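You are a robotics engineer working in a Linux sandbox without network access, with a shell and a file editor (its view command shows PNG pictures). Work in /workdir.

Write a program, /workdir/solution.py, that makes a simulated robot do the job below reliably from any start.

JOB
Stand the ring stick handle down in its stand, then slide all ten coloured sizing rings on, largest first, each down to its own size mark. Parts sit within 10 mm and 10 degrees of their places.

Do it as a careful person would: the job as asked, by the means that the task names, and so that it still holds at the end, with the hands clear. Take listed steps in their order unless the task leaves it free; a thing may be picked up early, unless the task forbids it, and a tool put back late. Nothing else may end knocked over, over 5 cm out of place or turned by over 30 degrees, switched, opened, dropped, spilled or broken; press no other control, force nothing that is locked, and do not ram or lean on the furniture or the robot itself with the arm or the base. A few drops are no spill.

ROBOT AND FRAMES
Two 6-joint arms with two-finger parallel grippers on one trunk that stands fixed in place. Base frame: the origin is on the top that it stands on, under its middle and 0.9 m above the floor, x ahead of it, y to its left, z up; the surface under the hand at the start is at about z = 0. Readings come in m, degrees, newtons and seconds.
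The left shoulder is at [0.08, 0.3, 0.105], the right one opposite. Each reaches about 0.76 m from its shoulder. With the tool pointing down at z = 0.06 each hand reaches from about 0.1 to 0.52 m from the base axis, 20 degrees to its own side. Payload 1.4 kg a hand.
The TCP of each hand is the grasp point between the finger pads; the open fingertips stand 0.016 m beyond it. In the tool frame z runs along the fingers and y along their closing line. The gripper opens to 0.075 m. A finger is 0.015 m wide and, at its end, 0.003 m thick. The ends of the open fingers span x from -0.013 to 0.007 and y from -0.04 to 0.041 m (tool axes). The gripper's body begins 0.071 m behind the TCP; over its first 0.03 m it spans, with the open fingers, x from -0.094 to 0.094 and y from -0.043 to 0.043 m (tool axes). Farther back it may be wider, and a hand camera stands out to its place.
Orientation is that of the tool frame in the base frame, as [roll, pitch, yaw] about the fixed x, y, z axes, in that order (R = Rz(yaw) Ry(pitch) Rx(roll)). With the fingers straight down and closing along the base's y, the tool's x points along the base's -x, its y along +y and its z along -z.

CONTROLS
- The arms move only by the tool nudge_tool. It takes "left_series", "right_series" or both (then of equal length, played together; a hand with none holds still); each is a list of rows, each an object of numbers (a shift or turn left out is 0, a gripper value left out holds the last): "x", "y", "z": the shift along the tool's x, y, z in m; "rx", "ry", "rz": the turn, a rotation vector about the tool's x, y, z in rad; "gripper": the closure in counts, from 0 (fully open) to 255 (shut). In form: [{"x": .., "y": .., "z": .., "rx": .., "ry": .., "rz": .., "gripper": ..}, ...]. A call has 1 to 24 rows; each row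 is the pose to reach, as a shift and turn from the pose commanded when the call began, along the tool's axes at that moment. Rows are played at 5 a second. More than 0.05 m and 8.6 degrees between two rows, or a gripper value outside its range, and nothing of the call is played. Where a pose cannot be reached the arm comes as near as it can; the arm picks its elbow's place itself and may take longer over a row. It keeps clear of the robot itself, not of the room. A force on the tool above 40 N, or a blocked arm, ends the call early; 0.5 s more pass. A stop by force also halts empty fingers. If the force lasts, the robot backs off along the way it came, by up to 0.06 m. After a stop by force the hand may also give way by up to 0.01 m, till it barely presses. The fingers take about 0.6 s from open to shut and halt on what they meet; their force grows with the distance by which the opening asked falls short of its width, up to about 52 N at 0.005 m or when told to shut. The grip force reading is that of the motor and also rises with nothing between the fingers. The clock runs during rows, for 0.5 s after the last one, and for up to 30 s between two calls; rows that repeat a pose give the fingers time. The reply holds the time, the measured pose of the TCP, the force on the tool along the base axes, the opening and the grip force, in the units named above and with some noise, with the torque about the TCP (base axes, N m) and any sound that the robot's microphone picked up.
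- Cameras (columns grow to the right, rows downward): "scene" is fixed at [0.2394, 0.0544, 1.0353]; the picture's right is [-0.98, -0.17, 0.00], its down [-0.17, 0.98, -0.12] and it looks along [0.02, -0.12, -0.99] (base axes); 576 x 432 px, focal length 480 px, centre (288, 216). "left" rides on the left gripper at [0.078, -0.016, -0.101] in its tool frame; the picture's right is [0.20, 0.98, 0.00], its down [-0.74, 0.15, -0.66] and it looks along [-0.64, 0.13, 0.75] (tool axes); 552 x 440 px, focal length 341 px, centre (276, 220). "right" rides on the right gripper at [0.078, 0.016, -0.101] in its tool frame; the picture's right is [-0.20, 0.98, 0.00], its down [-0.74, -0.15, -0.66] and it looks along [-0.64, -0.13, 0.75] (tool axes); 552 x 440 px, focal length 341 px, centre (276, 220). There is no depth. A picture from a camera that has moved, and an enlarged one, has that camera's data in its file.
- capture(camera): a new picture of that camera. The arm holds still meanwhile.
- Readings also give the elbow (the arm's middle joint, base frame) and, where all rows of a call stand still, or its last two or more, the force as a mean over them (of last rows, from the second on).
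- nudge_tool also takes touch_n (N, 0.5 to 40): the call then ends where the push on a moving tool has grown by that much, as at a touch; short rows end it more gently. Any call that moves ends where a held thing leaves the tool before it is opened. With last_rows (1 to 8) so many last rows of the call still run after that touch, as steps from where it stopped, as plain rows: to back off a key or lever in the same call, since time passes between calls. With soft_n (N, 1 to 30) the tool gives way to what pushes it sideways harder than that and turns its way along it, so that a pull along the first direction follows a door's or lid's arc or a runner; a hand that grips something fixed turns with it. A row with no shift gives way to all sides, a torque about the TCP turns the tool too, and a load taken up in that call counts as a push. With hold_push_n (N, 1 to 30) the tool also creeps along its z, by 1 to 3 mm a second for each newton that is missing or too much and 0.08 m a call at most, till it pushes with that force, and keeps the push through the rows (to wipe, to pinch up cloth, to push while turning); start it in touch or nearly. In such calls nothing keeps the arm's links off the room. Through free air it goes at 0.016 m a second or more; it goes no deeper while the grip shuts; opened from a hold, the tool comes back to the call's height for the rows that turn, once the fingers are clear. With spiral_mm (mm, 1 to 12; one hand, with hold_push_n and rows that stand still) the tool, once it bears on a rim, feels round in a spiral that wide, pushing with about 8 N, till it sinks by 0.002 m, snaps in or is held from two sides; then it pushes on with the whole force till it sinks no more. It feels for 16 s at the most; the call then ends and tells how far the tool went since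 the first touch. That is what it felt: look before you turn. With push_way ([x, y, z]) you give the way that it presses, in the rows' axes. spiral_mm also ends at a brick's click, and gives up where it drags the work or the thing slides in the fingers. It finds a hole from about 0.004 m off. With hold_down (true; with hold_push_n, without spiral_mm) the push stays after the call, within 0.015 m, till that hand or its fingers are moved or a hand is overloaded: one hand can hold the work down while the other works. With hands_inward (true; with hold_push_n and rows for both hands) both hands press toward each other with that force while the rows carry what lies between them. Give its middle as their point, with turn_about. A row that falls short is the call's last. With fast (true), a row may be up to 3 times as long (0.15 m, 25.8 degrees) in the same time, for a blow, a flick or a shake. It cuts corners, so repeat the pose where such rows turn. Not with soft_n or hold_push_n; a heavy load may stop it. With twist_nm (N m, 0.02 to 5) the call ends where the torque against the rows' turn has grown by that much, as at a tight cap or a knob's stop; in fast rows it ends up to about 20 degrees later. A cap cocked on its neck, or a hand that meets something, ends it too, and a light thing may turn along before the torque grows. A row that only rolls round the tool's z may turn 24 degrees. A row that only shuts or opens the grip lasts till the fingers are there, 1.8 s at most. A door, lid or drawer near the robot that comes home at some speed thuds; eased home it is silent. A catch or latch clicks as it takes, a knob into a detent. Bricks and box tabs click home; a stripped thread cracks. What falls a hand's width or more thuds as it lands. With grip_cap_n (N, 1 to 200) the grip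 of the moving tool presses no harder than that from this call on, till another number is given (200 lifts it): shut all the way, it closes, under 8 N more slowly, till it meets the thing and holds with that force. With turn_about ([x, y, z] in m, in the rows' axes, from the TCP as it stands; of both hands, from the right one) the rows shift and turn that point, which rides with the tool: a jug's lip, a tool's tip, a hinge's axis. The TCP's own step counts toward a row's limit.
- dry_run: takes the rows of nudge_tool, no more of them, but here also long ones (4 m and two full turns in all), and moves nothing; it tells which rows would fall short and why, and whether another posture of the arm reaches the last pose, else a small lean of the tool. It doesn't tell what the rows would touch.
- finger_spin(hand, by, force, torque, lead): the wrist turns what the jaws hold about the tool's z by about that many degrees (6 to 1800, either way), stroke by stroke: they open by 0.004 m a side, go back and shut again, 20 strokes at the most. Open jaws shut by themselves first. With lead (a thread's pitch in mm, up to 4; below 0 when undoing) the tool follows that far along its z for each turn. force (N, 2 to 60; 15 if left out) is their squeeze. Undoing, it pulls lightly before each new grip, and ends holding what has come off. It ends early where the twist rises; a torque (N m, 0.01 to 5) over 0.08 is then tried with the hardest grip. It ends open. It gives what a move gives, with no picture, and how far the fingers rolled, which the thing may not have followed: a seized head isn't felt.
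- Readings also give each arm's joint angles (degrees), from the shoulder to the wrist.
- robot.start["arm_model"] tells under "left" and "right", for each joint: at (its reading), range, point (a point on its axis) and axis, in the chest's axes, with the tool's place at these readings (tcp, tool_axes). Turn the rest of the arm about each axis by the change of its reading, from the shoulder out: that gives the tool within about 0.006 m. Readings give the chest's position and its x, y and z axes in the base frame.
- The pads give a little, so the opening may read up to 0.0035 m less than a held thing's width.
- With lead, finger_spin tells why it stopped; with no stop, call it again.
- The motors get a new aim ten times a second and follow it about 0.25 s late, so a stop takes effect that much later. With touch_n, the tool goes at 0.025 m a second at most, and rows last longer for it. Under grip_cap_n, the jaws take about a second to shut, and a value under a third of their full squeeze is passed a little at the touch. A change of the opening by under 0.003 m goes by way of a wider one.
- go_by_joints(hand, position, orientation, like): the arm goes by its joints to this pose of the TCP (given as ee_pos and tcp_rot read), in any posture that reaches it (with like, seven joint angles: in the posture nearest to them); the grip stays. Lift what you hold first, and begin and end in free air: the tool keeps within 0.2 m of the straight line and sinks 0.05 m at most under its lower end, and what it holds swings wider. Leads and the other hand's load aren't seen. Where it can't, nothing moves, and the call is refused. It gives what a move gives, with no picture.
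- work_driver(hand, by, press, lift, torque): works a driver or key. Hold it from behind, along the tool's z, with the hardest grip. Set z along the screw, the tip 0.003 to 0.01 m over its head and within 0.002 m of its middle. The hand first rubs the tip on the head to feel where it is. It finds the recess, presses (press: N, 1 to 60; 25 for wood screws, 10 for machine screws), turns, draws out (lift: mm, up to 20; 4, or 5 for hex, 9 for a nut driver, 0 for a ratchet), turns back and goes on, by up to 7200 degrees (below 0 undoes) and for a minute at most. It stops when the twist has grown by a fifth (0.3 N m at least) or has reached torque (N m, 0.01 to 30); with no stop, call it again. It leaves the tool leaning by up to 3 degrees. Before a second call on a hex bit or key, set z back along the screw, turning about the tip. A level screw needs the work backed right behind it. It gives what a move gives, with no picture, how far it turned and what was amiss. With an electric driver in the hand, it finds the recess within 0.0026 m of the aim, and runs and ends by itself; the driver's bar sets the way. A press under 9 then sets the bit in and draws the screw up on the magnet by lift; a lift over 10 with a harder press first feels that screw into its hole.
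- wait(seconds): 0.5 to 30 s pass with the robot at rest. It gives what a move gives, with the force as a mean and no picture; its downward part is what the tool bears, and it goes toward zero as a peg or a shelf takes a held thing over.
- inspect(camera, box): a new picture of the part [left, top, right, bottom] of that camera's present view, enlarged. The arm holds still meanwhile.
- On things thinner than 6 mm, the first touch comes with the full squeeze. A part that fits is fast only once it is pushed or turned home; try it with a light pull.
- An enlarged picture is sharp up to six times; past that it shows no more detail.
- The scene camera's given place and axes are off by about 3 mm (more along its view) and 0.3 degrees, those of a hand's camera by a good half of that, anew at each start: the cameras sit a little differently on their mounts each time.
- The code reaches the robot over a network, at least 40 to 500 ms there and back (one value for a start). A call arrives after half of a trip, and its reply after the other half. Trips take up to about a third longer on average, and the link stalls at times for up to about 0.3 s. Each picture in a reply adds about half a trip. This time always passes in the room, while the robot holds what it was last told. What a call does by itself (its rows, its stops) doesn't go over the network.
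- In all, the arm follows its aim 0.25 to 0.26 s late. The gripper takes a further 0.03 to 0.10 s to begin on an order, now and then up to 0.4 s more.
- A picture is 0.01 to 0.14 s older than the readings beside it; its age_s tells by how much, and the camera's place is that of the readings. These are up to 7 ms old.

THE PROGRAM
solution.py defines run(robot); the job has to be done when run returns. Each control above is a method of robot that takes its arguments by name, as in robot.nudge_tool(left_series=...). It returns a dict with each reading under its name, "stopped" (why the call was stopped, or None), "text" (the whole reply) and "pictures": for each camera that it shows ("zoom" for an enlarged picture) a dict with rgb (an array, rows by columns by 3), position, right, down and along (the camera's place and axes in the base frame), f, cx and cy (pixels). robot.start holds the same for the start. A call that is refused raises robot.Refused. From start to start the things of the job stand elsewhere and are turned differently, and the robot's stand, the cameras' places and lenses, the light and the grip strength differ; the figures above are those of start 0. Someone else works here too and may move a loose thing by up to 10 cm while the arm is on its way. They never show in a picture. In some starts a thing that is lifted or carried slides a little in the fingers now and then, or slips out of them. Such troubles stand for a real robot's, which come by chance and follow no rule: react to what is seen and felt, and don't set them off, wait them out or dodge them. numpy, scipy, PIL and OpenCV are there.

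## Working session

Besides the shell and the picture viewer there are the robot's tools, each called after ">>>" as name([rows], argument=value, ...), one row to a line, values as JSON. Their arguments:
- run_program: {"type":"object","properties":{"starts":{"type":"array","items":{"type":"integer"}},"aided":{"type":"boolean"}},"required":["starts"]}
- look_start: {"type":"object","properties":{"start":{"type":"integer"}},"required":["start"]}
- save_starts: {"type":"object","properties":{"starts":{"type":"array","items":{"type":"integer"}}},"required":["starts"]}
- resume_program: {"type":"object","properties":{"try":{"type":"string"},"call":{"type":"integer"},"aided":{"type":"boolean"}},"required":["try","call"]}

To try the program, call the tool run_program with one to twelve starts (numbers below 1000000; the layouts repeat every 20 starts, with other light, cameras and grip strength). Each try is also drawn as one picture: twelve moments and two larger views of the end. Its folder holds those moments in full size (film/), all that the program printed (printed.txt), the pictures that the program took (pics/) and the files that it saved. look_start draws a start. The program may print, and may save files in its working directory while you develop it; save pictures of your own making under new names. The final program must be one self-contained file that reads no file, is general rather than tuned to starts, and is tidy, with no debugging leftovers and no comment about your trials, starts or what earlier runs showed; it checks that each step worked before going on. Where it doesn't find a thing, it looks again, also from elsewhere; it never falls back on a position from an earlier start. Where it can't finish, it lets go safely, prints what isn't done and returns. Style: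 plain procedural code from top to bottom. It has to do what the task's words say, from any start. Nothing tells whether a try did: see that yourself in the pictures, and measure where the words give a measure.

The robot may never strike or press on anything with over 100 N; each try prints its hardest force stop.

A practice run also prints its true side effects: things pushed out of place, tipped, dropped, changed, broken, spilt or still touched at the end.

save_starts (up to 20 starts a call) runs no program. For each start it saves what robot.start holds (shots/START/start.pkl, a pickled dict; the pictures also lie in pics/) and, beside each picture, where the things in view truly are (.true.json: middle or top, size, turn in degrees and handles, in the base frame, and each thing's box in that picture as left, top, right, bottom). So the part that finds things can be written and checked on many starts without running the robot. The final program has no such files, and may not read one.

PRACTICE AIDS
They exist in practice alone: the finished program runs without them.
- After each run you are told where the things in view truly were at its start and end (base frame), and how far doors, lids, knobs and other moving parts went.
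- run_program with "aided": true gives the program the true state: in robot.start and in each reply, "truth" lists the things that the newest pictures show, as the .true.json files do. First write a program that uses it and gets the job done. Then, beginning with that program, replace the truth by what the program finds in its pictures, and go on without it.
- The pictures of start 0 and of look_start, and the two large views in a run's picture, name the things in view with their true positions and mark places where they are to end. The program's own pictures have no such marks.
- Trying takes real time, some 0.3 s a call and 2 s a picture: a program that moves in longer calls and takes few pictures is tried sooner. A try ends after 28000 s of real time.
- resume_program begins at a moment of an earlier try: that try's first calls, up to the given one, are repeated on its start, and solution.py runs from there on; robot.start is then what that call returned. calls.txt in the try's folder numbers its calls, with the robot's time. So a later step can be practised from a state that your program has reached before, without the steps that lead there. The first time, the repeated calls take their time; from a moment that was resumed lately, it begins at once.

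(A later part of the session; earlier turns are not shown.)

```bash
cd /workdir && cat src/p3_motion.py
```

```text
# ---------------------------------------------------------------- moving

def take_readings(job, reply):
    """Note both arms' readings; the finer one of the TCP makes up for the rounding of the joints'."""
    for arm in job.arms:
        plain = make_arm(arm.hand, arm.side)
        reading = np.array(reply[arm.hand + "_joint angles"], float)[[0, 1, 3, 4, 5, 6]]
        rest = reply[arm.hand + "_ee_pos"] - forward(plain, reading)[0]
        reading += np.clip(np.linalg.pinv(levers(plain, reading, np.zeros(3))) @ rest, -0.06, 0.06)
        arm.slack = np.clip(arm.slack + arm.reading - reading, -PLAY, PLAY)
        arm.reading, arm.width = reading, reply[arm.hand + "_width"]


def anchor(job, arm, command):
    """Command joint angles outright: rows only tell steps, whose small errors add up."""
    arm.command = command
    tcp, axes = forward(make_arm(arm.hand, arm.side), command)
    with warnings.catch_warnings():
        warnings.simplefilter("ignore")
        orientation = Rotation.from_matrix(axes).as_euler("xyz", degrees=True)
    before=arm.reading  # DEBUG
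    try:
        take_readings(job, job.robot.go_by_joints(hand=arm.hand, position=tcp.tolist(), orientation=orientation.tolist(),
                                                  like=np.insert(command, 2, 0).tolist()))
    except job.robot.Refused as refusal:
        print(f"The {arm.hand} arm goes on from its last command: {refusal}")
    print('   anchor',(arm.reading-before).round(2),arm.trim.mean(0).round(2))  # DEBUG


def rows_through(poses):
    """The rows that lead the tool from the first of these poses through the others, also past half a turn."""
    origin, frame = poses[0]
    rows, last = [], np.zeros(3)
    for tcp, axes in poses[1:]:
        vector = Rotation.from_matrix(frame.T @ axes).as_rotvec()
        last = vector - 2 * np.pi * unit(vector) if np.linalg.norm(vector - last) > np.pi else vector
        rows.append(dict(zip(("x", "y", "z", "rx", "ry", "rz"), map(float, [*(tcp - origin) @ frame, *last]))))
    return rows


def play(job, arm, commands, pace=1.0):
    """Lead the motors through these angles; returns whether the move ran to its end."""
    steps = [arm.command]
    for end in commands:
        for count in range(1, 400):
            poses = [forward(arm, q) for q in np.linspace(steps[-1], end, count + 1)]
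            if all(np.linalg.norm(a[0] - b[0]) < 0.045 * pace
                   and np.trace(a[1].T @ b[1]) > 1 + 2 * np.cos(0.14 * pace) for a, b in zip(poses, poses[1:])):
                break
        steps.extend(np.linspace(steps[-1], end, count + 1)[1:])
    for part in np.array_split(steps[1:], (len(steps) + 22) // 24):
        rows = rows_through([forward(arm, q) for q in [arm.command, *part]])
        reply = job.robot.nudge_tool(**{arm.hand + "_series": rows})
        take_readings(job, reply)
        arm.command = part[-1]
        if reply["stopped"] or "out of reach" in reply["text"] or abs(arm.reading - arm.command).max() > 12:
            anchor(job, arm, arm.reading)
            return False
    return True


def command_for(arm, q):
    return q - arm.offsets - arm.flex * weight_torque(arm, q) - SOFTNESS * weight_torque(arm, q, own=0.0)


def follow(job, arm, path, pace=1.0, free=True):
    """Take the joints along a path, leading each by as much as its friction holds it back.

    A move through free air also shows how well that lead fits. Returns whether the move ran to its end.
    """
    if any(q is None for q in path):
        return False
    start = angles(arm)
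    stretch = [start, *path][-2] - path[-1]
    easing = [path[-1] + stretch * left / abs(stretch).max() for left in (6, 3.5, 2, 1, 0.4)
              if left < 0.8 * abs(stretch).max()]
    commands, last, way = [], start, np.zeros(6)
    for q in [*path[:-1], *easing, path[-1]]:
        moving = abs(q - last) > 0.08
        way, last = np.where(moving, np.sign(q - last), way), np.where(moving, q, last)
        lead = way * (PLAY + friction(arm, q)) + np.sum(arm.trim * [1 - way, 1 + way], 0) / 2
        commands.append(command_for(arm, q) + lead)
    at_rest = command_for(arm, path[-1]) + arm.trim.mean(0)
    arm.urge = np.zeros((2, 6))
    if not play(job, arm, commands + [commands[-1]] * 3 + [at_rest], pace):
        return False
    if free:
        short = 0.3 * (path[-1] - angles(arm)) * (abs(path[-1] - start) > 0.5)
        arm.trim = np.clip(arm.trim + np.array([way < 0, way > 0]) * short, -0.7, 0.7)
    return True


def relax(job, arm):
    """Stop pressing on what the tool touches."""
    play(job, arm, [arm.reading] * 2)


def set_fingers(job, arm, width, force=200):
    row = {"gripper": float(np.clip(255 * (1 - width / OPENING), 0, 255))}
    take_readings(job, job.robot.nudge_tool(**{arm.hand + "_series": [row] * 4}, grip_cap_n=force))


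def straight(arm, q, tcp, axes, step=0.01):
    """Joint angles along the straight line from a posture to a pose, or None where it leaves the arm's reach."""
    start, first = forward(arm, q)
    swing = Rotation.from_matrix(axes @ first.T).as_rotvec()
    count = int(max(np.linalg.norm(tcp - start), 0.15 * np.linalg.norm(swing)) / step) + 1
    path = [inverse(arm, start + share * (tcp - start), turn(share * swing) @ first)
            for share in np.linspace(0, 1, count + 1)[1:]]
    return path if joint_margin(arm, *path) > 0 else None


def tool_point(arm, q, point):
    tcp, axes = forward(arm, q)
    return tcp + axes @ point


def height_of(arm, point):
    return tool_point(arm, angles(arm), point)[2]


def levers(arm, q, point):
    """How far a point of the tool moves for a degree of each joint; one column for each joint."""
    return 10 * np.column_stack([tool_point(arm, q + 0.1 * step, point) - tool_point(arm, q, point)
                                 for step in np.eye(6)])


def swung(arm, q, point, height, joint):
    """The posture in which a point of the tool has come to a height by the turn of one joint alone."""
    q = q.copy()
    for _ in range(3):
        q[joint] += (height - tool_point(arm, q, point)[2]) / levers(arm, q, point)[2, joint]
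    return q


def swing(job, arm, point, height, joint, pace, free=True):
    return follow(job, arm, [swung(arm, angles(arm), point, height, joint)], pace, free)


def tap(job, arm, change):
    """Move joints by parts of a degree, with a push too short to let them run on; learn how hard it must be."""
    change = np.clip(change, -0.7, 0.7) * (abs(change) > 0.05)
    before, way, ways = arm.reading, np.sign(change), np.array([change < 0, change > 0])
    at_rest = before - SOFTNESS * weight_torque(arm, angles(arm), own=0.0) + arm.trim.mean(0)
    push = 1.3 * way * friction(arm, before) + 2.5 * change + np.sum(arm.urge * ways, 0)
    if not play(job, arm, [at_rest, at_rest + push, at_rest]):
        return False
    moved = arm.reading - before
    print('         tap',change.round(2),push.round(2),moved.round(2))  # DEBUG
    arm.urge = np.clip(arm.urge + ways * (1.5 * (change - moved) + 0.2 * way * (moved * way < 0.04)), -2.5, 2.5)
    return True


def line_up(job, arm, point, target, joint, tolerance):
    """Trim the posture till a swing of one joint will land a point of the tool on the target.

    Joints with friction start and stop at odd moments, so only one of them makes the last stretch.
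    Returns whether the posture was good as it stood.
    """
    misses=[]  # DEBUG
    for trims in range(12):
        landed = swung(arm, angles(arm), point, target[2], joint)
        miss = target - tool_point(arm, landed, point)
        misses.append(np.linalg.norm(miss))  # DEBUG
        if np.linalg.norm(miss) < (0.6 * tolerance if trims else tolerance):
            break
        far = np.linalg.norm(miss) > 0.003
        ease = np.array([1, 1, 1, 0.3, 0.3, 0.1] if far else [0.15, 0, 0, 1, 1, 0.7])
        ease[joint] = 30
        change = ease * (np.linalg.pinv(levers(arm, landed, point) * ease) @ miss)
        if height_of(arm, point) < target[2] + 0.003:
            moved = swing(job, arm, point, target[2] + 0.008, joint, 0.3)
        elif far:
            moved = follow(job, arm, [angles(arm) + change / max(abs(change).max() / 6, 1)])
        else:
            moved = tap(job, arm, change * (np.arange(6) != joint))
        if not moved:
            return False
    print('      line_up',np.round(np.array(misses)*1e3,1))  # DEBUG
    return trims == 0


def other_arm(job, arm):
    return job.arms[arm.hand == "left"]


def clearance(job, arm, q):
    """The arm's least distance from the tall things about it, and its least height over the bench."""
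    centres, radii = arm_balls(arm, q)
    other = other_arm(job, arm)
    others, sizes = arm_balls(other, other.reading + other.offsets)
    posts = [(UP, 0.045), (arm.root, 0.055), (other.root, 0.055), (job.stand, NECK_RADIUS), (job.tip, HANDLE_RADIUS)]
    gaps = [gap_to_post(centres, top, radius) for top, radius in posts if top is not None]
    gaps.append(gap_to_segment(centres, other.root, links(other, other.reading)[1]) - 0.06)
    gaps.append((np.linalg.norm(centres[:, None] - others, axis=2) - sizes).min(1) - 0.02)
    return (np.min(gaps, 0) - radii).min(), (centres[:, 2] - radii).min()


def routes(job, arm, start, goal):
    """Runs of postures that lead from one to another, plain ones first; only their ends may come near anything."""
    ends = np.array([start, goal])
    at_ends = np.array([clearance(job, arm, end) for end in ends]) - 0.004
    least = min(joint_margin(arm, *ends) - 0.1, 3)

    def clear(q):
        need = np.vstack([at_ends + np.outer(abs(ends - q).max(1), (0.0006, 0.0004)), (0.032, 0.05)]).min(0)
        return joint_margin(arm, q) > least and (clearance(job, arm, q) >= need).all()

    def free(*path):
        between = [np.linspace(a, b, int(abs(b - a).max() / 3) + 2) for a, b in zip(path, path[1:])]
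        return all(map(clear, job.chance.permutation(np.vstack(between))))

    options = [[goal]]
    for tucked in ([-25, 110, 70], [-25, 95, 75], [-42, 112, 75], [-15, 55, 75]):
        first, last = (np.concatenate([end[:1], tucked, end[4:]]) for end in ends)
        options += [[first, goal], [last, goal], [(first + last) / 2, goal], [first, last, goal]]
    for spread in np.linspace(5, 30, 150):
        options.append([*(np.linspace(start, goal, 4)[1:3] + job.chance.normal(0, spread, 6)), goal])
    options.sort(key=lambda path: np.linalg.norm(np.diff([start, *path], axis=0), axis=1).sum())
    yield from (path for path in options if free(start, *path))
    # Where no plain run is free, short moves branch out from both ends till a straight one joins them.
    trees = [[start]], [[goal]]
    for tree in trees * 300:
        branch = tree[int(len(tree) * job.chance.random() ** 2)]
        q = branch[-1] + job.chance.normal(0, 14, 6)
        if len(branch) < 4 and free(branch[-1], q):
            tree.append([*branch, q])
        out, back = (each[job.chance.integers(len(each))] for each in trees)
        if free(out[-1], back[-1]):
            yield [*out[1:], *back[::-1]]


def in_reach(job, arm, path):
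    """Ask the robot whether the arm can follow a path without coming too near the robot itself."""
    commands = [arm.command, *(command_for(arm, q) for q in path)]
    steps = [q for a, b in zip(commands, commands[1:]) for q in np.linspace(a, b, 24 // len(path) + 1)[1:]]
    try:
        reply = job.robot.dry_run(**{arm.hand + "_series": rows_through([forward(arm, q) for q in [arm.command, *steps]])})
    except job.robot.Refused:
        print('   DRY refused')  # DEBUG
        return False
    if "fall short" in reply["text"]: print('   DRY',job.robot.n,np.round(path).tolist(),reply['text'][:150])  # DEBUG
    return "fall short" not in reply["text"]


def travel(job, arm, goal, pace=1.0, then=()):
    """Take the arm through free air to a posture from which it can go on through others; returns whether it got there."""
    if joint_margin(arm, goal) > 1 and clearance(job, arm, goal)[0] > 0:
        for path in islice(routes(job, arm, angles(arm), goal), 3):
            if in_reach(job, arm, [*path, *then]):
                return follow(job, arm, path, pace) and abs(angles(arm) - goal).max() < 5
    print('   no route',arm.hand,angles(arm).round(),goal)  # DEBUG
    return False


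def park(job):
    """Take both arms out of the scene camera's view and clear of the work."""
    for arm in job.arms * 3:
        if abs(angles(arm) - PARKED).max() > 5:
            travel(job, arm, PARKED)
            anchor(job, arm, arm.command)
    return all(abs(angles(arm) - PARKED).max() < 5 for arm in job.arms)


def hold_point(axes, height):
    """The point between the pads that is this high over the ground on which the leaning fingers stand."""
    steep = ramp(-axes[2, 0], 0.35, 0.0)
    return PAD_CORNER * [1 - steep, 1, 1] + height * axes[2]


def touch_down(job, arm, point, height):
    """Lower a point between the pads to a height, so that the fingertips stand on the ground."""
    swing(job, arm, point, height - 0.004, SHOULDER, 0.3, free=False)
    relax(job, arm)


def let_go(job, arm, width):
    arm.weight, arm.load = 0.0, np.zeros((0, 4))
    relax(job, arm)
    set_fingers(job, arm, width)


def lower_and_let_go(job, arm):
    """As a last resort, lower what a hand holds straight down, as far as there is room, and let go of it."""
    tcp, axes = forward(arm, angles(arm))
    for drop in np.arange(0.01, clearance(job, arm, angles(arm))[1] + 0.005, 0.01):
        q = inverse(arm, tcp - drop * UP, axes)
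        if joint_margin(arm, q) < 2 or clearance(job, arm, q)[0] < 0.005 or not follow(job, arm, [q], 0.3):
            break
    let_go(job, arm, STICK_OPENING)


def back_away(job, arm, distance):
    """Draw the open hand level away from the stick."""
    tcp, axes = forward(arm, angles(arm))
    back = -unit(axes[:, 2] * [1, 1, 0])
    for share in (1, 0.75, 0.5, 0.3):
        path = straight(arm, angles(arm), tcp + share * distance * back, axes)
        if path is not None:
            return follow(job, arm, path, 0.5)
    return False
```

```bash
cd /workdir && cat src/p4_look.py src/p4b_bench.py
```

```text
# ---------------------------------------------------------------- looking

def zoom_box(pic, point, size):
    """The part of a camera's view that shows a thing of this size round a point."""
    whole = np.array(pic["rgb"].shape[1::-1], float)
    part = whole * np.clip(size * scale_at(pic, point) / whole[1], 1 / 6, 1)
    corner = np.clip(project(pic, point) - part / 2, 0, whole - part)
    return [int(round(edge)) for edge in (*corner, *(corner + part))]


def hand_view(job, arm, q):
    return dict(job.robot.start["pictures"][arm.hand], **camera_pose(arm, q))


def look(job, arm, point=None, size=None):
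    """A picture of a hand's camera with its calibrated place, enlarged round a point if one is given."""
    if point is None:
        pic = job.robot.capture(camera=arm.hand)["pictures"][arm.hand]
    else:
        box = zoom_box(hand_view(job, arm, angles(arm)), point, size)
        pic = job.robot.inspect(camera=arm.hand, box=box)["pictures"]["zoom"]
    return dict(balanced(pic), **camera_pose(arm, angles(arm)))


def from_above(job, point, size):
    """An enlarged picture of the scene camera round a point."""
    box = zoom_box(dict(job.robot.start["pictures"]["scene"], **scene_pose(job, job.scene_error)), point, size)
    return evened(dict(job.robot.inspect(camera="scene", box=box)["pictures"]["zoom"], **scene_pose(job, job.scene_error)))


def side_views(job, arm, point, other_eye):
    """Postures that show a point from near by, a little above and across another camera's view, the best first."""
    options = []
    for q in job.chance.uniform([-40, -50, 30, -30, 50, -20], [110, 40, 150, 82, 130, 20], (6000, 6)):
        pic = hand_view(job, arm, q)
        way = point - pic["position"]
        if in_view(pic, point, 55) and project(pic, point)[1] < 0.6 * pic["cy"] and joint_margin(arm, q) > 8:
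            options.append((max(np.linalg.norm(way), 0.25) + 0.7 * abs(unit(way)[2] + 0.2)
                            + 0.5 * (unit(way[:2]) @ unit((point - other_eye)[:2])) ** 2, q))
    return [q for _, q in sorted(options, key=itemgetter(0))]


def watch(job, worker, postures, point):
    """Bring the idle hand's camera to where it sees a point from the side, clear of the working arm's postures."""
    arm, before = other_arm(job, worker), worker.reading
    centres, radii = arm_balls(worker, postures[0])
    beside = np.linalg.norm(centres - point, axis=1) > 0.06
    for need in (0.06, 0.05, 0.04):
        for q in side_views(job, arm, point, camera_pose(worker, postures[0])["position"]):
            room = []
            for worker.reading in postures:
                room.append(min(clearance(job, arm, q)))
            worker.reading = before
            in_sight = (gap_to_segment(centres, camera_pose(arm, q)["position"], point) - radii)[beside].min() > 0.005
            if min(room) > need and in_sight and travel(job, arm, q):
                return True
    return False


def scene_pose(job, error):
    """The scene camera's place after a shift and a turn of the one that it is said to have."""
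    given = job.robot.start["pictures"]["scene"]
    pose = {name: turn(np.radians(error[3:])) @ given[name] for name in ("right", "down", "along")}
    return dict(pose, position=given["position"] + error[:3])


def overview(job):
    """The whole bench from above, put together from enlarged pictures with their exposures evened out."""
    whole = job.robot.capture(camera="scene")["pictures"]["scene"]
    height, width = whole["rgb"].shape[:2]
    rows = []
    for top in range(0, height, height // 4):
        rows.append([])
        for left in range(0, width, width // 4):
            box = [left, top, left + width // 4, top + height // 4]
            tile = job.robot.inspect(camera="scene", box=box)["pictures"]["zoom"]["rgb"].astype(np.float32)
            small = cv2.resize(tile, None, fx=0.25, fy=0.25, interpolation=cv2.INTER_AREA)
            rows[-1].append(tile * np.median((whole["rgb"][top:box[3], left:box[2]] + 1.0) / (small + 1)))
    return evened(dict(scene_pose(job, job.scene_error), rgb=np.vstack([np.hstack(row) for row in rows]),
                       f=4 * whole["f"], cx=4 * whole["cx"], cy=4 * whole["cy"]))


# ---------------------------------------------------------------- calibration

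# How far each unknown may be off. An arm: six joint zeros, the give of five gears, the place and the tilt
# of its foot and the aim of its camera. The scene camera: its place and its aim.
ARM_DOUBT = np.array([0.7, 1, 1.5, 3, 2, 3, 0.04, 0.08, 0.15, 0.5, 0.7, 0.03, 0.03, 0.03, 0.5, 1, 0.2, 0.2, 0.2])
SCENE_DOUBT = np.array([0.003, 0.003, 0.006, 0.3, 0.3, 0.3])


def adjusted(arm, error):
    """A copy of the arm with these errors allowed for; its camera swings about the pads that it sees."""
    zeros, flex, shift, tilt, aim = np.split(error, [6, 11, 14, 16])
    arm, aim = copy(arm), turn(np.radians(aim))
    arm.offsets, arm.flex = arm.offsets + zeros, arm.flex + [0, *flex]
    arm.root, arm.base = arm.root + shift, turn(np.radians([*tilt, 0])) @ arm.base
    arm.lens, arm.mount = aim @ arm.lens, PAD_CORNER + aim @ (arm.mount - PAD_CORNER)
    return arm


def drift_at_home(arm):
    """How far the tool lies from where it is read in the middle of its range, where the readings are best."""
    true = forward(arm, HOME + arm.offsets + arm.flex * weight_torque(arm, HOME))[0]
    return true - forward(make_arm(arm.hand, arm.side), HOME)[0]


def pad_corner_ray(pics, corner):
    """The sight line to the end of a finger pad, from pictures of it before different backgrounds."""
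    red = cv2.GaussianBlur(np.max([pic["rgb"][..., 0] for pic in pics], 0), (0, 0), 1)
    labels = cv2.connectedComponents(np.uint8(red < np.percentile(red, [3, 60]).mean()))[1]
    on_finger = labels[-1][labels[-1] > 0]
    pixels = np.argwhere(labels == np.bincount(on_finger, minlength=1).argmax())[:, ::-1]
    inward = unit(project(pics[0], PAD_CORNER) - project(pics[0], corner))
    onward = np.sign(corner[1]) * np.array([-inward[1], inward[0]])
    return ray(pics[0], pixels[np.argsort(pixels @ (inward + 0.8 * onward))[-5:]].mean(0))


def find_mount(job, arm):
    """Find where the camera sits on the hand: where its sight lines to both open pads meet."""
    corners = [PAD_CORNER + [0, side * OPENING / 2, 0] for side in (-1, 1)]
    on_tool = dict(zip(("right", "down", "along"), arm.lens.T), position=arm.mount)
    boxes = [zoom_box(dict(job.robot.start["pictures"][arm.hand], **on_tool), corner, 0.03) for corner in corners]
    pics = [], []
    for bearing in (-40, -20, 0, 20):
        travel(job, arm, np.array([bearing, -15, 95, 82, 90, 0.0]))
        for box, taken in zip(boxes, pics):
            pic = job.robot.inspect(camera=arm.hand, box=box)["pictures"]["zoom"]
            taken.append(dict(balanced(pic), **on_tool))
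    mount = meeting(corners, map(pad_corner_ray, pics, corners))
    if np.linalg.norm(mount - arm.mount) < 0.012:
        arm.mount = mount


def landmarks(job, above):
    """The rings and the boards' labels as the scene camera shows them, for the hands' cameras to find."""
    marks = [SimpleNamespace(name=name, point=point, patch=None) for name, point in job.rings.items()]
    for point in (label for board in job.boards for label in board.labels):
        patch = top_view(above, box_around(point - 0.00025, 0.02), BOARD_TOP, 0.0005)[0][:80, :80]
        marks.append(SimpleNamespace(name=None, point=point, patch=cv2.resize(patch, (40, 40), interpolation=cv2.INTER_AREA)))
    return marks


def well_seen(pic, points):
    distance = np.linalg.norm(points - pic["position"], axis=-1)
    return in_view(pic, points, 10) & (distance < 0.65) & (pic["position"][2] > 0.42 * distance)


def telling_postures(job, arm, marks, count):
    """Postures from which the landmarks tell the most about the arm's errors."""
    points = np.reshape([mark.point for mark in marks], (-1, 3))
    nudged = [adjusted(arm, error) for error in np.diag(ARM_DOUBT / 100)]
    options = []
    for q in job.chance.uniform([-35, -30, 30, 10, 50, -80], [80, 50, 120, 82, 130, 80], (4000, 6)):
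        pic = hand_view(job, arm, q)
        seen = points[well_seen(pic, points) & (project(pic, points)[:, 1] < 0.95 * pic["cy"])]
        if len(options) < 150 and len(seen) >= 4 and min(clearance(job, arm, q)) > 0.08:
            pixels = [project(hand_view(job, a, q + a.offsets + a.flex * weight_torque(arm, q)), seen).ravel()
                      for a in [arm, *nudged]]
            slopes = 100 * (np.array(pixels[1:]) - pixels[0])
            options.append((q, slopes @ slopes.T))
    known, chosen = np.eye(len(ARM_DOUBT)), []
    while options and len(chosen) < count:
        q, told = options.pop(np.argmax([np.linalg.slogdet(known + told)[1] for _, told in options]))
        known, chosen = known + told, chosen + [q]
    return sorted(chosen, key=lambda q: q[5])


def sightings(pic, marks, reach):
    """Indices of the landmarks found within so many pixels of their expected places, and their pixels."""
    found = []
    for index, mark in enumerate(marks):
        if not well_seen(pic, mark.point):
            continue
        if mark.name is None:
            span = 1.2 * reach / pic["f"] * np.linalg.norm(mark.point - pic["position"])
            pixel, score = match_label(pic, mark.patch, mark.point, round(span, 3))
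            sure = score > 0.75
        else:
            pixel, score = match_ring(pic, mark.name, mark.point, reach)
            sure = score > 0.3 and (mark.name in HUES or reach < 10)
        if sure:
            found.append((index, *pixel))
    found = np.reshape(found, (-1, 3))
    return found[:, 0].astype(int), found[:, 1:]


def fit_errors(job, above, marks, views):
    """The errors of both arms and of the scene camera that make all pictures agree."""
    doubt = np.concatenate([ARM_DOUBT, ARM_DOUBT, SCENE_DOUBT])
    points = np.array([mark.point for mark in marks])
    from_above = project(above, points)

    def unpack(unknowns):
        left, right, scene = np.split(unknowns * doubt, [len(ARM_DOUBT), 2 * len(ARM_DOUBT)])
        pic = dict(above, **scene_pose(job, job.scene_error + scene))
        rays = ray(pic, from_above)
        places = pic["position"] + rays * (points[:, 2:] - pic["position"][2]) / rays[:, 2:]
        arms = [adjusted(view.arm, left if view.arm.hand == "left" else right) for view in views]
        pics = [dict(view.pic, **camera_pose(arm, angles(arm))) for view, arm in zip(views, arms)]
        return (left, right, scene), places, pics

    def misfit(unknowns, found, scatter):
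        errors, places, pics = unpack(unknowns)
        drifts = [drift_at_home(adjusted(arm, error)) / 0.004 for arm, error in zip(job.arms, errors)]
        off = np.concatenate([(project(pic, places[which]) - pixels).ravel()
                              for pic, (which, pixels) in zip(pics, found)])
        return np.concatenate([off / scatter / (1 + (off / scatter) ** 2) ** 0.25, unknowns, *drifts])

    unknowns = np.zeros(len(doubt))
    for reach, scatter in ((50, 4), (20, 1), (8, 0.5)):
        _, places, pics = unpack(unknowns)
        for mark, place in zip(marks, places):
            mark.point = place
        found = [sightings(pic, marks, reach) for pic in pics]
        unknowns = least_squares(misfit, unknowns, args=(found, scatter), max_nfev=12).x
    errors, places, pics = unpack(unknowns)
    if len(sys.argv)>1 and 'runs' in sys.argv[1]: [print(v.arm.hand[0],v.arm.reading.round(),' '.join('%s(%.1f,%.1f)'%((marks[i].name or 'L')[:2],*(p-project(pic,places[i]))) for i,p in zip(w,px))) for v,pic,(w,px) in zip(views,pics,found)]  # DEBUG
    agreeing = [(np.linalg.norm(project(pic, places[which]) - pixels, axis=1) < 1.5).sum()
                for pic, (which, pixels) in zip(pics, found)]
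    return errors, np.array(agreeing)


def calibrate(job, above):
    """Find the errors of both arms from what their cameras see of the bench; returns whether it all agrees."""
    marks, views = landmarks(job, above), []
    for _ in range(3):
        for arm in job.arms:
            find_mount(job, arm)
            for q in telling_postures(job, arm, marks, 14):
                if travel(job, arm, q):
                    views.append(SimpleNamespace(arm=copy(arm), pic=look(job, arm)))
            park(job)
        if not views:
            break
        errors, agreeing = fit_errors(job, above, [copy(mark) for mark in marks], views)
        print('cal',agreeing,*errors,sep='\n')  # DEBUG
        if all(agreeing @ [view.arm.hand == arm.hand for view in views] >= 20 for arm in job.arms):
            for arm, error in zip(job.arms, errors):
                vars(arm).update(vars(adjusted(arm, error)))
            job.scene_error = job.scene_error + errors[2]
            return True
    return False


# ---------------------------------------------------------------- what lies where

def survey(job, above, close_ups=()):
    """Note where everything lies, going by the picture that shows it best; returns each thing's score."""
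    job.boards, job.rings, scores = find_boards(above), {}, dict.fromkeys([*job.loose, "stand", "stick"], FOUND)
    for pic in (above, *close_ups):
        for name, (top, score) in find_rings(pic, BENCH, job.loose).items():
            if score > scores[name]:
                job.rings[name], scores[name] = resting_place(pic, job.boards, top), score
        if job.tip is None:
            stand, score = find_stand(pic, BENCH)
            if score > scores["stand"]:
                job.stand, scores["stand"] = stand, score
            *stick, score = find_lying_stick(pic, BENCH)
            if score > scores["stick"]:
                job.stick, scores["stick"] = stick, score
    known = [(ring, ring + UP, 0.02) for ring in job.rings.values()]
    if job.stand is not None:
        known.append((job.stand, job.stand - UP, 0.07))
    if job.tip is not None:
        known.append((job.stand * [1, 1, 0], at_height(above, job.tip, 0), 0.03))
    elif scores["stick"] > FOUND:
        known.append((job.stick[0], job.stick[0] + STICK_LENGTH * job.stick[1], 0.028))
    job.clutter = cKDTree(find_clutter(above, job.boards, known))
    print('survey',job.robot.n,len(job.boards),{k:round(float(v),2) for k,v in scores.items()})  # DEBUG
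    return scores


def look_round(job):
    """Steep views of the bench from both hands, for what the scene camera doesn't show."""
    pics = []
    for arm in job.arms:
        for bends, way in (([-38, 112, 85], 1), ([8, 68, 85], -1)):
            for bearing in range(-90, 91, 30)[::way]:
                q = arm.offsets + [bearing, *bends, 90, 0]
                if min(clearance(job, arm, q)) > 0.03 and travel(job, arm, q):
                    pic = job.robot.capture(camera=arm.hand)["pictures"][arm.hand]
                    pics.append(evened(dict(pic, rgb=pic["rgb"][:int(pic["cy"])], **camera_pose(arm, angles(arm)))))
                    keep(job,'round',pics[-1])  # DEBUG
        park(job)
    return pics


def search(job, *names):
    """Look for these things from above and, where that leaves a doubt, from the hands; returns the least score."""
    park(job)
    above = overview(job)
    keep(job,'above',above)  # DEBUG
    scores = survey(job, above)
    if min(scores[name] for name in names) < SURE:
        scores = survey(job, above, look_round(job))
    return min(scores[name] for name in names)


def locate_ring(job, name):
    """Check that a ring lies where it was last seen, or else search for it, lying flat or standing on its rim."""
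    stood = job.on_rim.pop(name, None)
    if name in job.rings:
        pic = from_above(job, job.rings[name], 0.22)
        top, score = find_rings(pic, box_around(job.rings[name], 0.04), [name])[name]
        print('ring',name,round(score,2),(resting_place(pic,job.boards,top)-job.rings[name])*1e3)  # DEBUG
        if score > SURE and np.linalg.norm(top - job.rings[name]) < 0.012:
            job.rings[name] = resting_place(pic, job.boards, top)
            return True
    score = search(job, name)
    if score <= (SURE if stood is None else FOUND):
        place, axis, rim_score = find_ring_on_rim(overview(job), name)
        print('edge',name,place,axis,rim_score)  # DEBUG
        if rim_score > score:
            job.rings[name], job.on_rim[name] = place + BOARD_TOP * UP * (beyond_boards(job.boards, place) < 0), axis
            return True
    return score > FOUND


def lean_of(job, name):
    """The level way toward which a ring's axis leans, on its rim or over a board's edge; zero where it lies flat."""
    gaps = beyond_boards(job.boards, job.rings[name] + 0.001 * circle(UP))
    return job.on_rim.get(name, circle(UP)[gaps.argmax()] * (-0.001 < gaps.mean() < outer_radius(name) + 0.002))


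def locate_tip(job):
    """Check from above that the stick stands upright in its stand, and note where its tip is."""
    for anew in (False, True):
        stand = find_stand(overview(job), BENCH)[0] if anew else job.stand
        expected = tip_over(stand)
        pic = from_above(job, expected, 0.08)
        tip, score = find_tip(pic, expected, 0.03)
        keep(job,'tipscene',pic,fit=tip);print('tip',round(score,2),(tip-expected)*1e3)  # DEBUG
        if score > SURE:
            job.tip, job.stand = tip, stand + tip - expected
            return True
    return False


def room_at(job, points):
    """How far points of the bench are from the nearest thing on it; zero where the scene camera doesn't see them."""
    room = [job.clutter.query(points)[0], beyond_boards(job.boards, points) + 0.01,
            np.linalg.norm(points - job.stand, axis=1) - 0.08]
    room += [np.linalg.norm(points - ring, axis=1) for ring in job.rings.values()]
    return np.min(room, 0) * in_view(job.robot.start["pictures"]["scene"], points, 25)


def free_spots(job, near, height):
    """Points at a height over bare places of the bench, the nearest first."""
    spots = np.mgrid[0.2:0.52:0.03, -0.6:0.61:0.03, height:1].reshape(3, -1).T
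    spots = spots[room_at(job, spots) > 0.045]
    return spots[np.argsort(np.linalg.norm(spots - near, axis=1))]
```

```bash
cd /workdir && cat src/p5_stick.py
```

```text
# ---------------------------------------------------------------- the stick

ENTRY_LEAN = 0.1


def stick_grasps(job, tip, axis):
    """Ways to take the lying stick at its balance point, with the camera over its tip or over its handle."""
    grasps = []
    for arm in job.arms:
        for about, tilt in ((0, 15), (0, 25), (0, 32), (0, 38), (180, 0), (180, 15)):
            axes = leaning(np.degrees(np.arctan2(axis[1], axis[0])) + about, tilt)
            point = tip + STICK_BALANCE * axis
            hold = hold_point(axes, point[2])
            q = inverse(arm, point - axes @ hold, axes)
            if joint_margin(arm, q) > 3 and clearance(job, arm, q)[0] > 0:
                grasps.append(SimpleNamespace(arm=arm, q=q, hold=hold, way=axis @ axes, tilt=tilt, hole=job.stand))
    return grasps


def handle_end(grasp):
    return grasp.hold + (STICK_LENGTH - STICK_BALANCE) * grasp.way


def upright_posture(job, grasp, axes, height):
    """The posture, with the tool turned about so, that has the handle's end this high over the stand's hole.

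    The handle fits closely, so it enters leaning, with one edge first, and comes upright as it sinks.
    The loaded wrist bends a little, so its camera sees the hole aside; the stick is turned to make up for that.
    """
    lean = ENTRY_LEAN * ramp(height, -0.022, -0.005) * unit((job.stand - grasp.arm.root) * [1, 1, 0])
    axes = onto(axes @ grasp.way, unit(grasp.hole - job.stand - 0.16 * (UP + lean))) @ axes
    return inverse(grasp.arm, grasp.hole + height * UP - axes @ handle_end(grasp), axes)


def plan_stick(job, tip, axis):
    """The grasp and the tool's axes over the stand that leave the joints the most room.

    The axes are None where the grasp only serves to move the stick to a better place.
    """
    plans = [(-np.inf, None, None)]
    for grasp in stick_grasps(job, tip, axis):
        plans.append((joint_margin(grasp.arm, grasp.q) - 200, grasp, None))
        for heading in range(0, 360, 5):
            axes = rot("z", heading) @ onto(grasp.way, -UP)
            postures = [upright_posture(job, grasp, axes, height) for height in (0.035, -0.055)]
            room = joint_margin(grasp.arm, grasp.q, *postures)
            if (room > 2 and clearance(job, grasp.arm, postures[1])[0] > 0.005
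                    and in_view(hand_view(job, grasp.arm, postures[0]), job.stand, 20)):
                plans.append((room - 0.7 * max(grasp.tilt - 32, 0), grasp, axes))
    return max(plans, key=itemgetter(0))[1:]


def holds_stick(arm):
    return 0.012 < arm.width < 0.028


def take_stick(job, grasp):
    """Go over the stick, check that it is still there, take it and lift it."""
    arm, (tip, axis) = grasp.arm, job.stick
    point, end = tip + STICK_BALANCE * axis, tip + STICK_LENGTH * axis
    if not travel(job, arm, swung(arm, grasp.q, grasp.hold, 0.05, SHOULDER)):
        return False
    pic = look(job, arm, end - 0.04 * axis, 0.09)
    seen, _, score = fit_outline(pic, partial(handle_lines, side=arm.side), end, [axis], 0.008, 0.01)
    shift = halfway_in_depth(pic, seen, end) - end
    keep(job,'collar',pic,stick=(tip,axis));print('   collar',job.robot.n,round(score,2),shift*1e3)  # DEBUG
    if score < 0.55:
        return False
    line_up(job, arm, grasp.hold, point + shift, SHOULDER, 0.002)
    touch_down(job, arm, grasp.hold, point[2] + min(shift[2], 0))
    set_fingers(job, arm, 0)
    if not holds_stick(arm):
        set_fingers(job, arm, STICK_OPENING)
    else:
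        grasp.way = axis @ forward(arm, angles(arm))[1]
        arm.weight = STICK_WEIGHT
        arm.load = np.array([[*(grasp.hold + (from_tip - STICK_BALANCE) * grasp.way), 0.014]
                             for from_tip in np.linspace(0.01, 0.278, 13)])
    swing(job, arm, grasp.hold, 0.1, SHOULDER, 0.4)
    return holds_stick(arm)


def gap_from_the_side(job, arm, gap, sight, way, reach):
    """Better the gap from the hole to the handle's end, which is unsure along a sight line, with the idle hand's camera."""
    pic = look(job, other_arm(job, arm), job.stand + gap / 2, 0.08)
    hole, _, hole_score = fit_outline(pic, neck_lines, job.stand, [UP], 0.012, 0.01)
    hole = halfway_in_depth(pic, hole, job.stand)
    end, _, end_score = fit_outline(pic, handle_side_lines, hole + gap, [way], reach, 0.01)
    met = meeting([gap, end - hole], [sight, end - pic["position"]])
    keep(job,'neck',pic,end=hole+gap,way=way,fit=(end,way,hole));print('   neck',np.round([hole_score,end_score],2),(gap*1e3).round(1),(met*1e3).round(1),(np.linalg.norm(np.cross(met - gap, unit(sight)))*1e3).round(2),TRUTH.get('ring stick',{}).get('foot_top_z'))  # DEBUG
    agrees = np.linalg.norm(np.cross(met - gap, unit(sight))) < 0.0008
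    return met if agrees and min(hole_score, end_score) > 0.42 else gap


def sight_handle(job, grasp, reach):
    """Look for where the held stick lies in the hand and where the stand's hole is; returns whether both are seen."""
    arm = grasp.arm
    tcp, axes = forward(arm, angles(arm))
    expected, way = tcp + axes @ handle_end(grasp), axes @ grasp.way
    pic = look(job, arm, expected, 0.09)
    leans = [axes @ rot("y", pitch) @ grasp.way for pitch in np.linspace(-500, 500, 7) * reach]
    fits = [fit_outline(pic, partial(handle_lines, side=arm.side), expected + slid * way, leans, reach, 0.02)
            for slid in np.linspace(-1, 2, 4) * reach]
    e0,w0=expected,way  # DEBUG
    end, way, end_score = max(fits, key=itemgetter(2))
    bright = dict(pic, rgb=3 * pic["rgb"])
    hole, _, hole_score = fit_outline(bright, partial(mouth_lines, side=arm.side), grasp.hole, [UP], reach, 0.01)
    keep(job,'handle',pic,end=e0,way=w0,hole=grasp.hole,fit=(end,way,hole));print('   handle',job.robot.n,np.round([end_score,hole_score],2),((end-e0)*1e3).round(1),angle_between(way,w0).round(1),((at_height(pic,hole,grasp.hole[2])-job.stand)*1e3).round(1),TRUTH.get('ring stick',{}).get('foot_top_z'),end[2].round(3))  # DEBUG
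    if end_score < 0.45:
        return False
    end = at_height(pic, end, np.clip(expected[2], end[2] - 0.005, end[2] + 0.005))
    if hole_score > 0.42:
        grasp.hole = at_height(pic, hole, STAND_TOP)
    if hole_score > 0.42 and grasp.watched:
        end = grasp.hole + gap_from_the_side(job, arm, end - grasp.hole, end - pic["position"], way, 0.6 * reach)
    grasp.way = way @ axes
    grasp.hold = (end - tcp) @ axes - (STICK_LENGTH - STICK_BALANCE) * grasp.way
    return hole_score > 0.42


def aim_handle(job, grasp, axes):
    """Bring the handle's end close over the hole, its low edge well inside; returns whether both are seen."""
    arm = grasp.arm
    follow(job, arm, [upright_posture(job, grasp, axes, 0.026)], 0.3)
    grasp.watched = watch(job, arm, [arm.reading, swung(arm, arm.reading, handle_end(grasp), 0.01, SHOULDER)], job.stand)
    if not (holds_stick(arm) and sight_handle(job, grasp, 0.012)):
        return False
    follow(job, arm, [upright_posture(job, grasp, axes, 0.012)], 0.3)
    for tolerance in (0.001, 0.0006, 0.0006, 0.0007, 0.0008):
        if not (holds_stick(arm) and sight_handle(job, grasp, 0.004)):
            return False
        target = grasp.hole + 0.0011 * unit(forward(arm, angles(arm))[1] @ grasp.way * [1, 1, 0])
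        lined_up = line_up(job, arm, handle_end(grasp), target, SHOULDER, tolerance)
        if height_of(arm, handle_end(grasp)) > STAND_TOP + 0.009:
            swing(job, arm, handle_end(grasp), STAND_TOP + 0.005, SHOULDER, 0.1, free=False)
        elif lined_up:
            break
    return True


def sink_handle(job, grasp):
    """Lower the stick step by step for as long as it follows; returns how far below the rim its end got."""
    arm, end = grasp.arm, handle_end(grasp)
    swing(job, arm, end, grasp.hole[2] - 0.01, SHOULDER, 0.08, free=False)
    axes = forward(arm, angles(arm))[1]
    for depth in (0.017, 0.026, 0.04, HOLE_DEPTH + 0.01):
        follow(job, arm, [upright_posture(job, grasp, axes, -depth)], 0.1, free=False)
        print('   sink',depth,(tool_point(arm, angles(arm), end)-grasp.hole)*1e3)  # DEBUG
        if height_of(arm, end) > grasp.hole[2] - 0.6 * depth + 0.001:
            break
    return grasp.hole[2] - height_of(arm, end)


def lower_into_stand(job, grasp, axes):
    """Set the handle into the hole; where it meets the rim instead, note its length from that and aim again."""
    if not travel(job, grasp.arm, upright_posture(job, grasp, axes, 0.035), 0.6):
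        return False
    anchor(job, grasp.arm, grasp.arm.command)
    for _ in range(8):
        if not holds_stick(grasp.arm):
            break
        if aim_handle(job, grasp, axes):
            depth = sink_handle(job, grasp)
            if depth > 0.7 * HOLE_DEPTH:
                return True
            if depth < 0.006:
                grasp.hold = grasp.hold - depth * grasp.way
            follow(job, grasp.arm, [upright_posture(job, grasp, axes, height) for height in (0.01, 0.035)], 0.2, free=False)
    return False


def lay_stick_down(job, grasp):
    """Lay the held stick on a bare stretch of the bench, if possible one from which a hand can stand it up."""
    arm, (tip, axis) = grasp.arm, job.stick
    point, taken = tip + STICK_BALANCE * axis, forward(arm, grasp.q)[1]
    taken = onto(taken @ grasp.way, axis) @ taken
    turns = [rot("z", degrees) for degrees in sorted(range(-165, 181, 15), key=abs)]
    for spot, about in [*product(free_spots(job, point, point[2]), turns), (point, turns[0])]:
        axes, ends = about @ taken, spot + np.outer([-STICK_BALANCE, STICK_LENGTH - STICK_BALANCE], about @ axis)
        q = inverse(arm, spot - axes @ grasp.hold, axes)
        suits = (joint_margin(arm, q) > 8 and room_at(job, np.linspace(*ends, 20)).min() > 0.04
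                 and plan_stick(job, ends[0], about @ axis)[1] is not None)
        if (suits or spot is point) and q is not None and travel(job, arm, swung(arm, q, grasp.hold, 0.07, SHOULDER), 0.6):
            print('   lay stick',spot,about@axis)  # DEBUG
            touch_down(job, arm, grasp.hold, spot[2])
            let_go(job, arm, STICK_OPENING)
            swing(job, arm, grasp.hold, 0.06, SHOULDER, 0.4)
            return
    lower_and_let_go(job, arm)


def stand_stick(job):
    """Get the stick into its stand, handle down."""
    for _ in range(6):
        if search(job, "stand", "stick") <= FOUND:
            break
        for arm in job.arms:
            set_fingers(job, arm, STICK_OPENING)
        grasp, axes = plan_stick(job, *job.stick)
        if grasp is None:
            break
        print('== stick',job.robot.n,grasp.arm.hand,grasp.tilt,grasp.q.round(),axes is not None)  # DEBUG
        if take_stick(job, grasp) and axes is not None and lower_into_stand(job, grasp, axes):
            let_go(job, grasp.arm, 0.055)
            back_away(job, grasp.arm, 0.07)
        elif holds_stick(grasp.arm):
            lay_stick_down(job, grasp)
        else:
            let_go(job, grasp.arm, STICK_OPENING)
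        job.tip = tip_over(job.stand)
        if not park(job):
            break
        if locate_tip(job):
            return True
        job.tip = None
    return False
```

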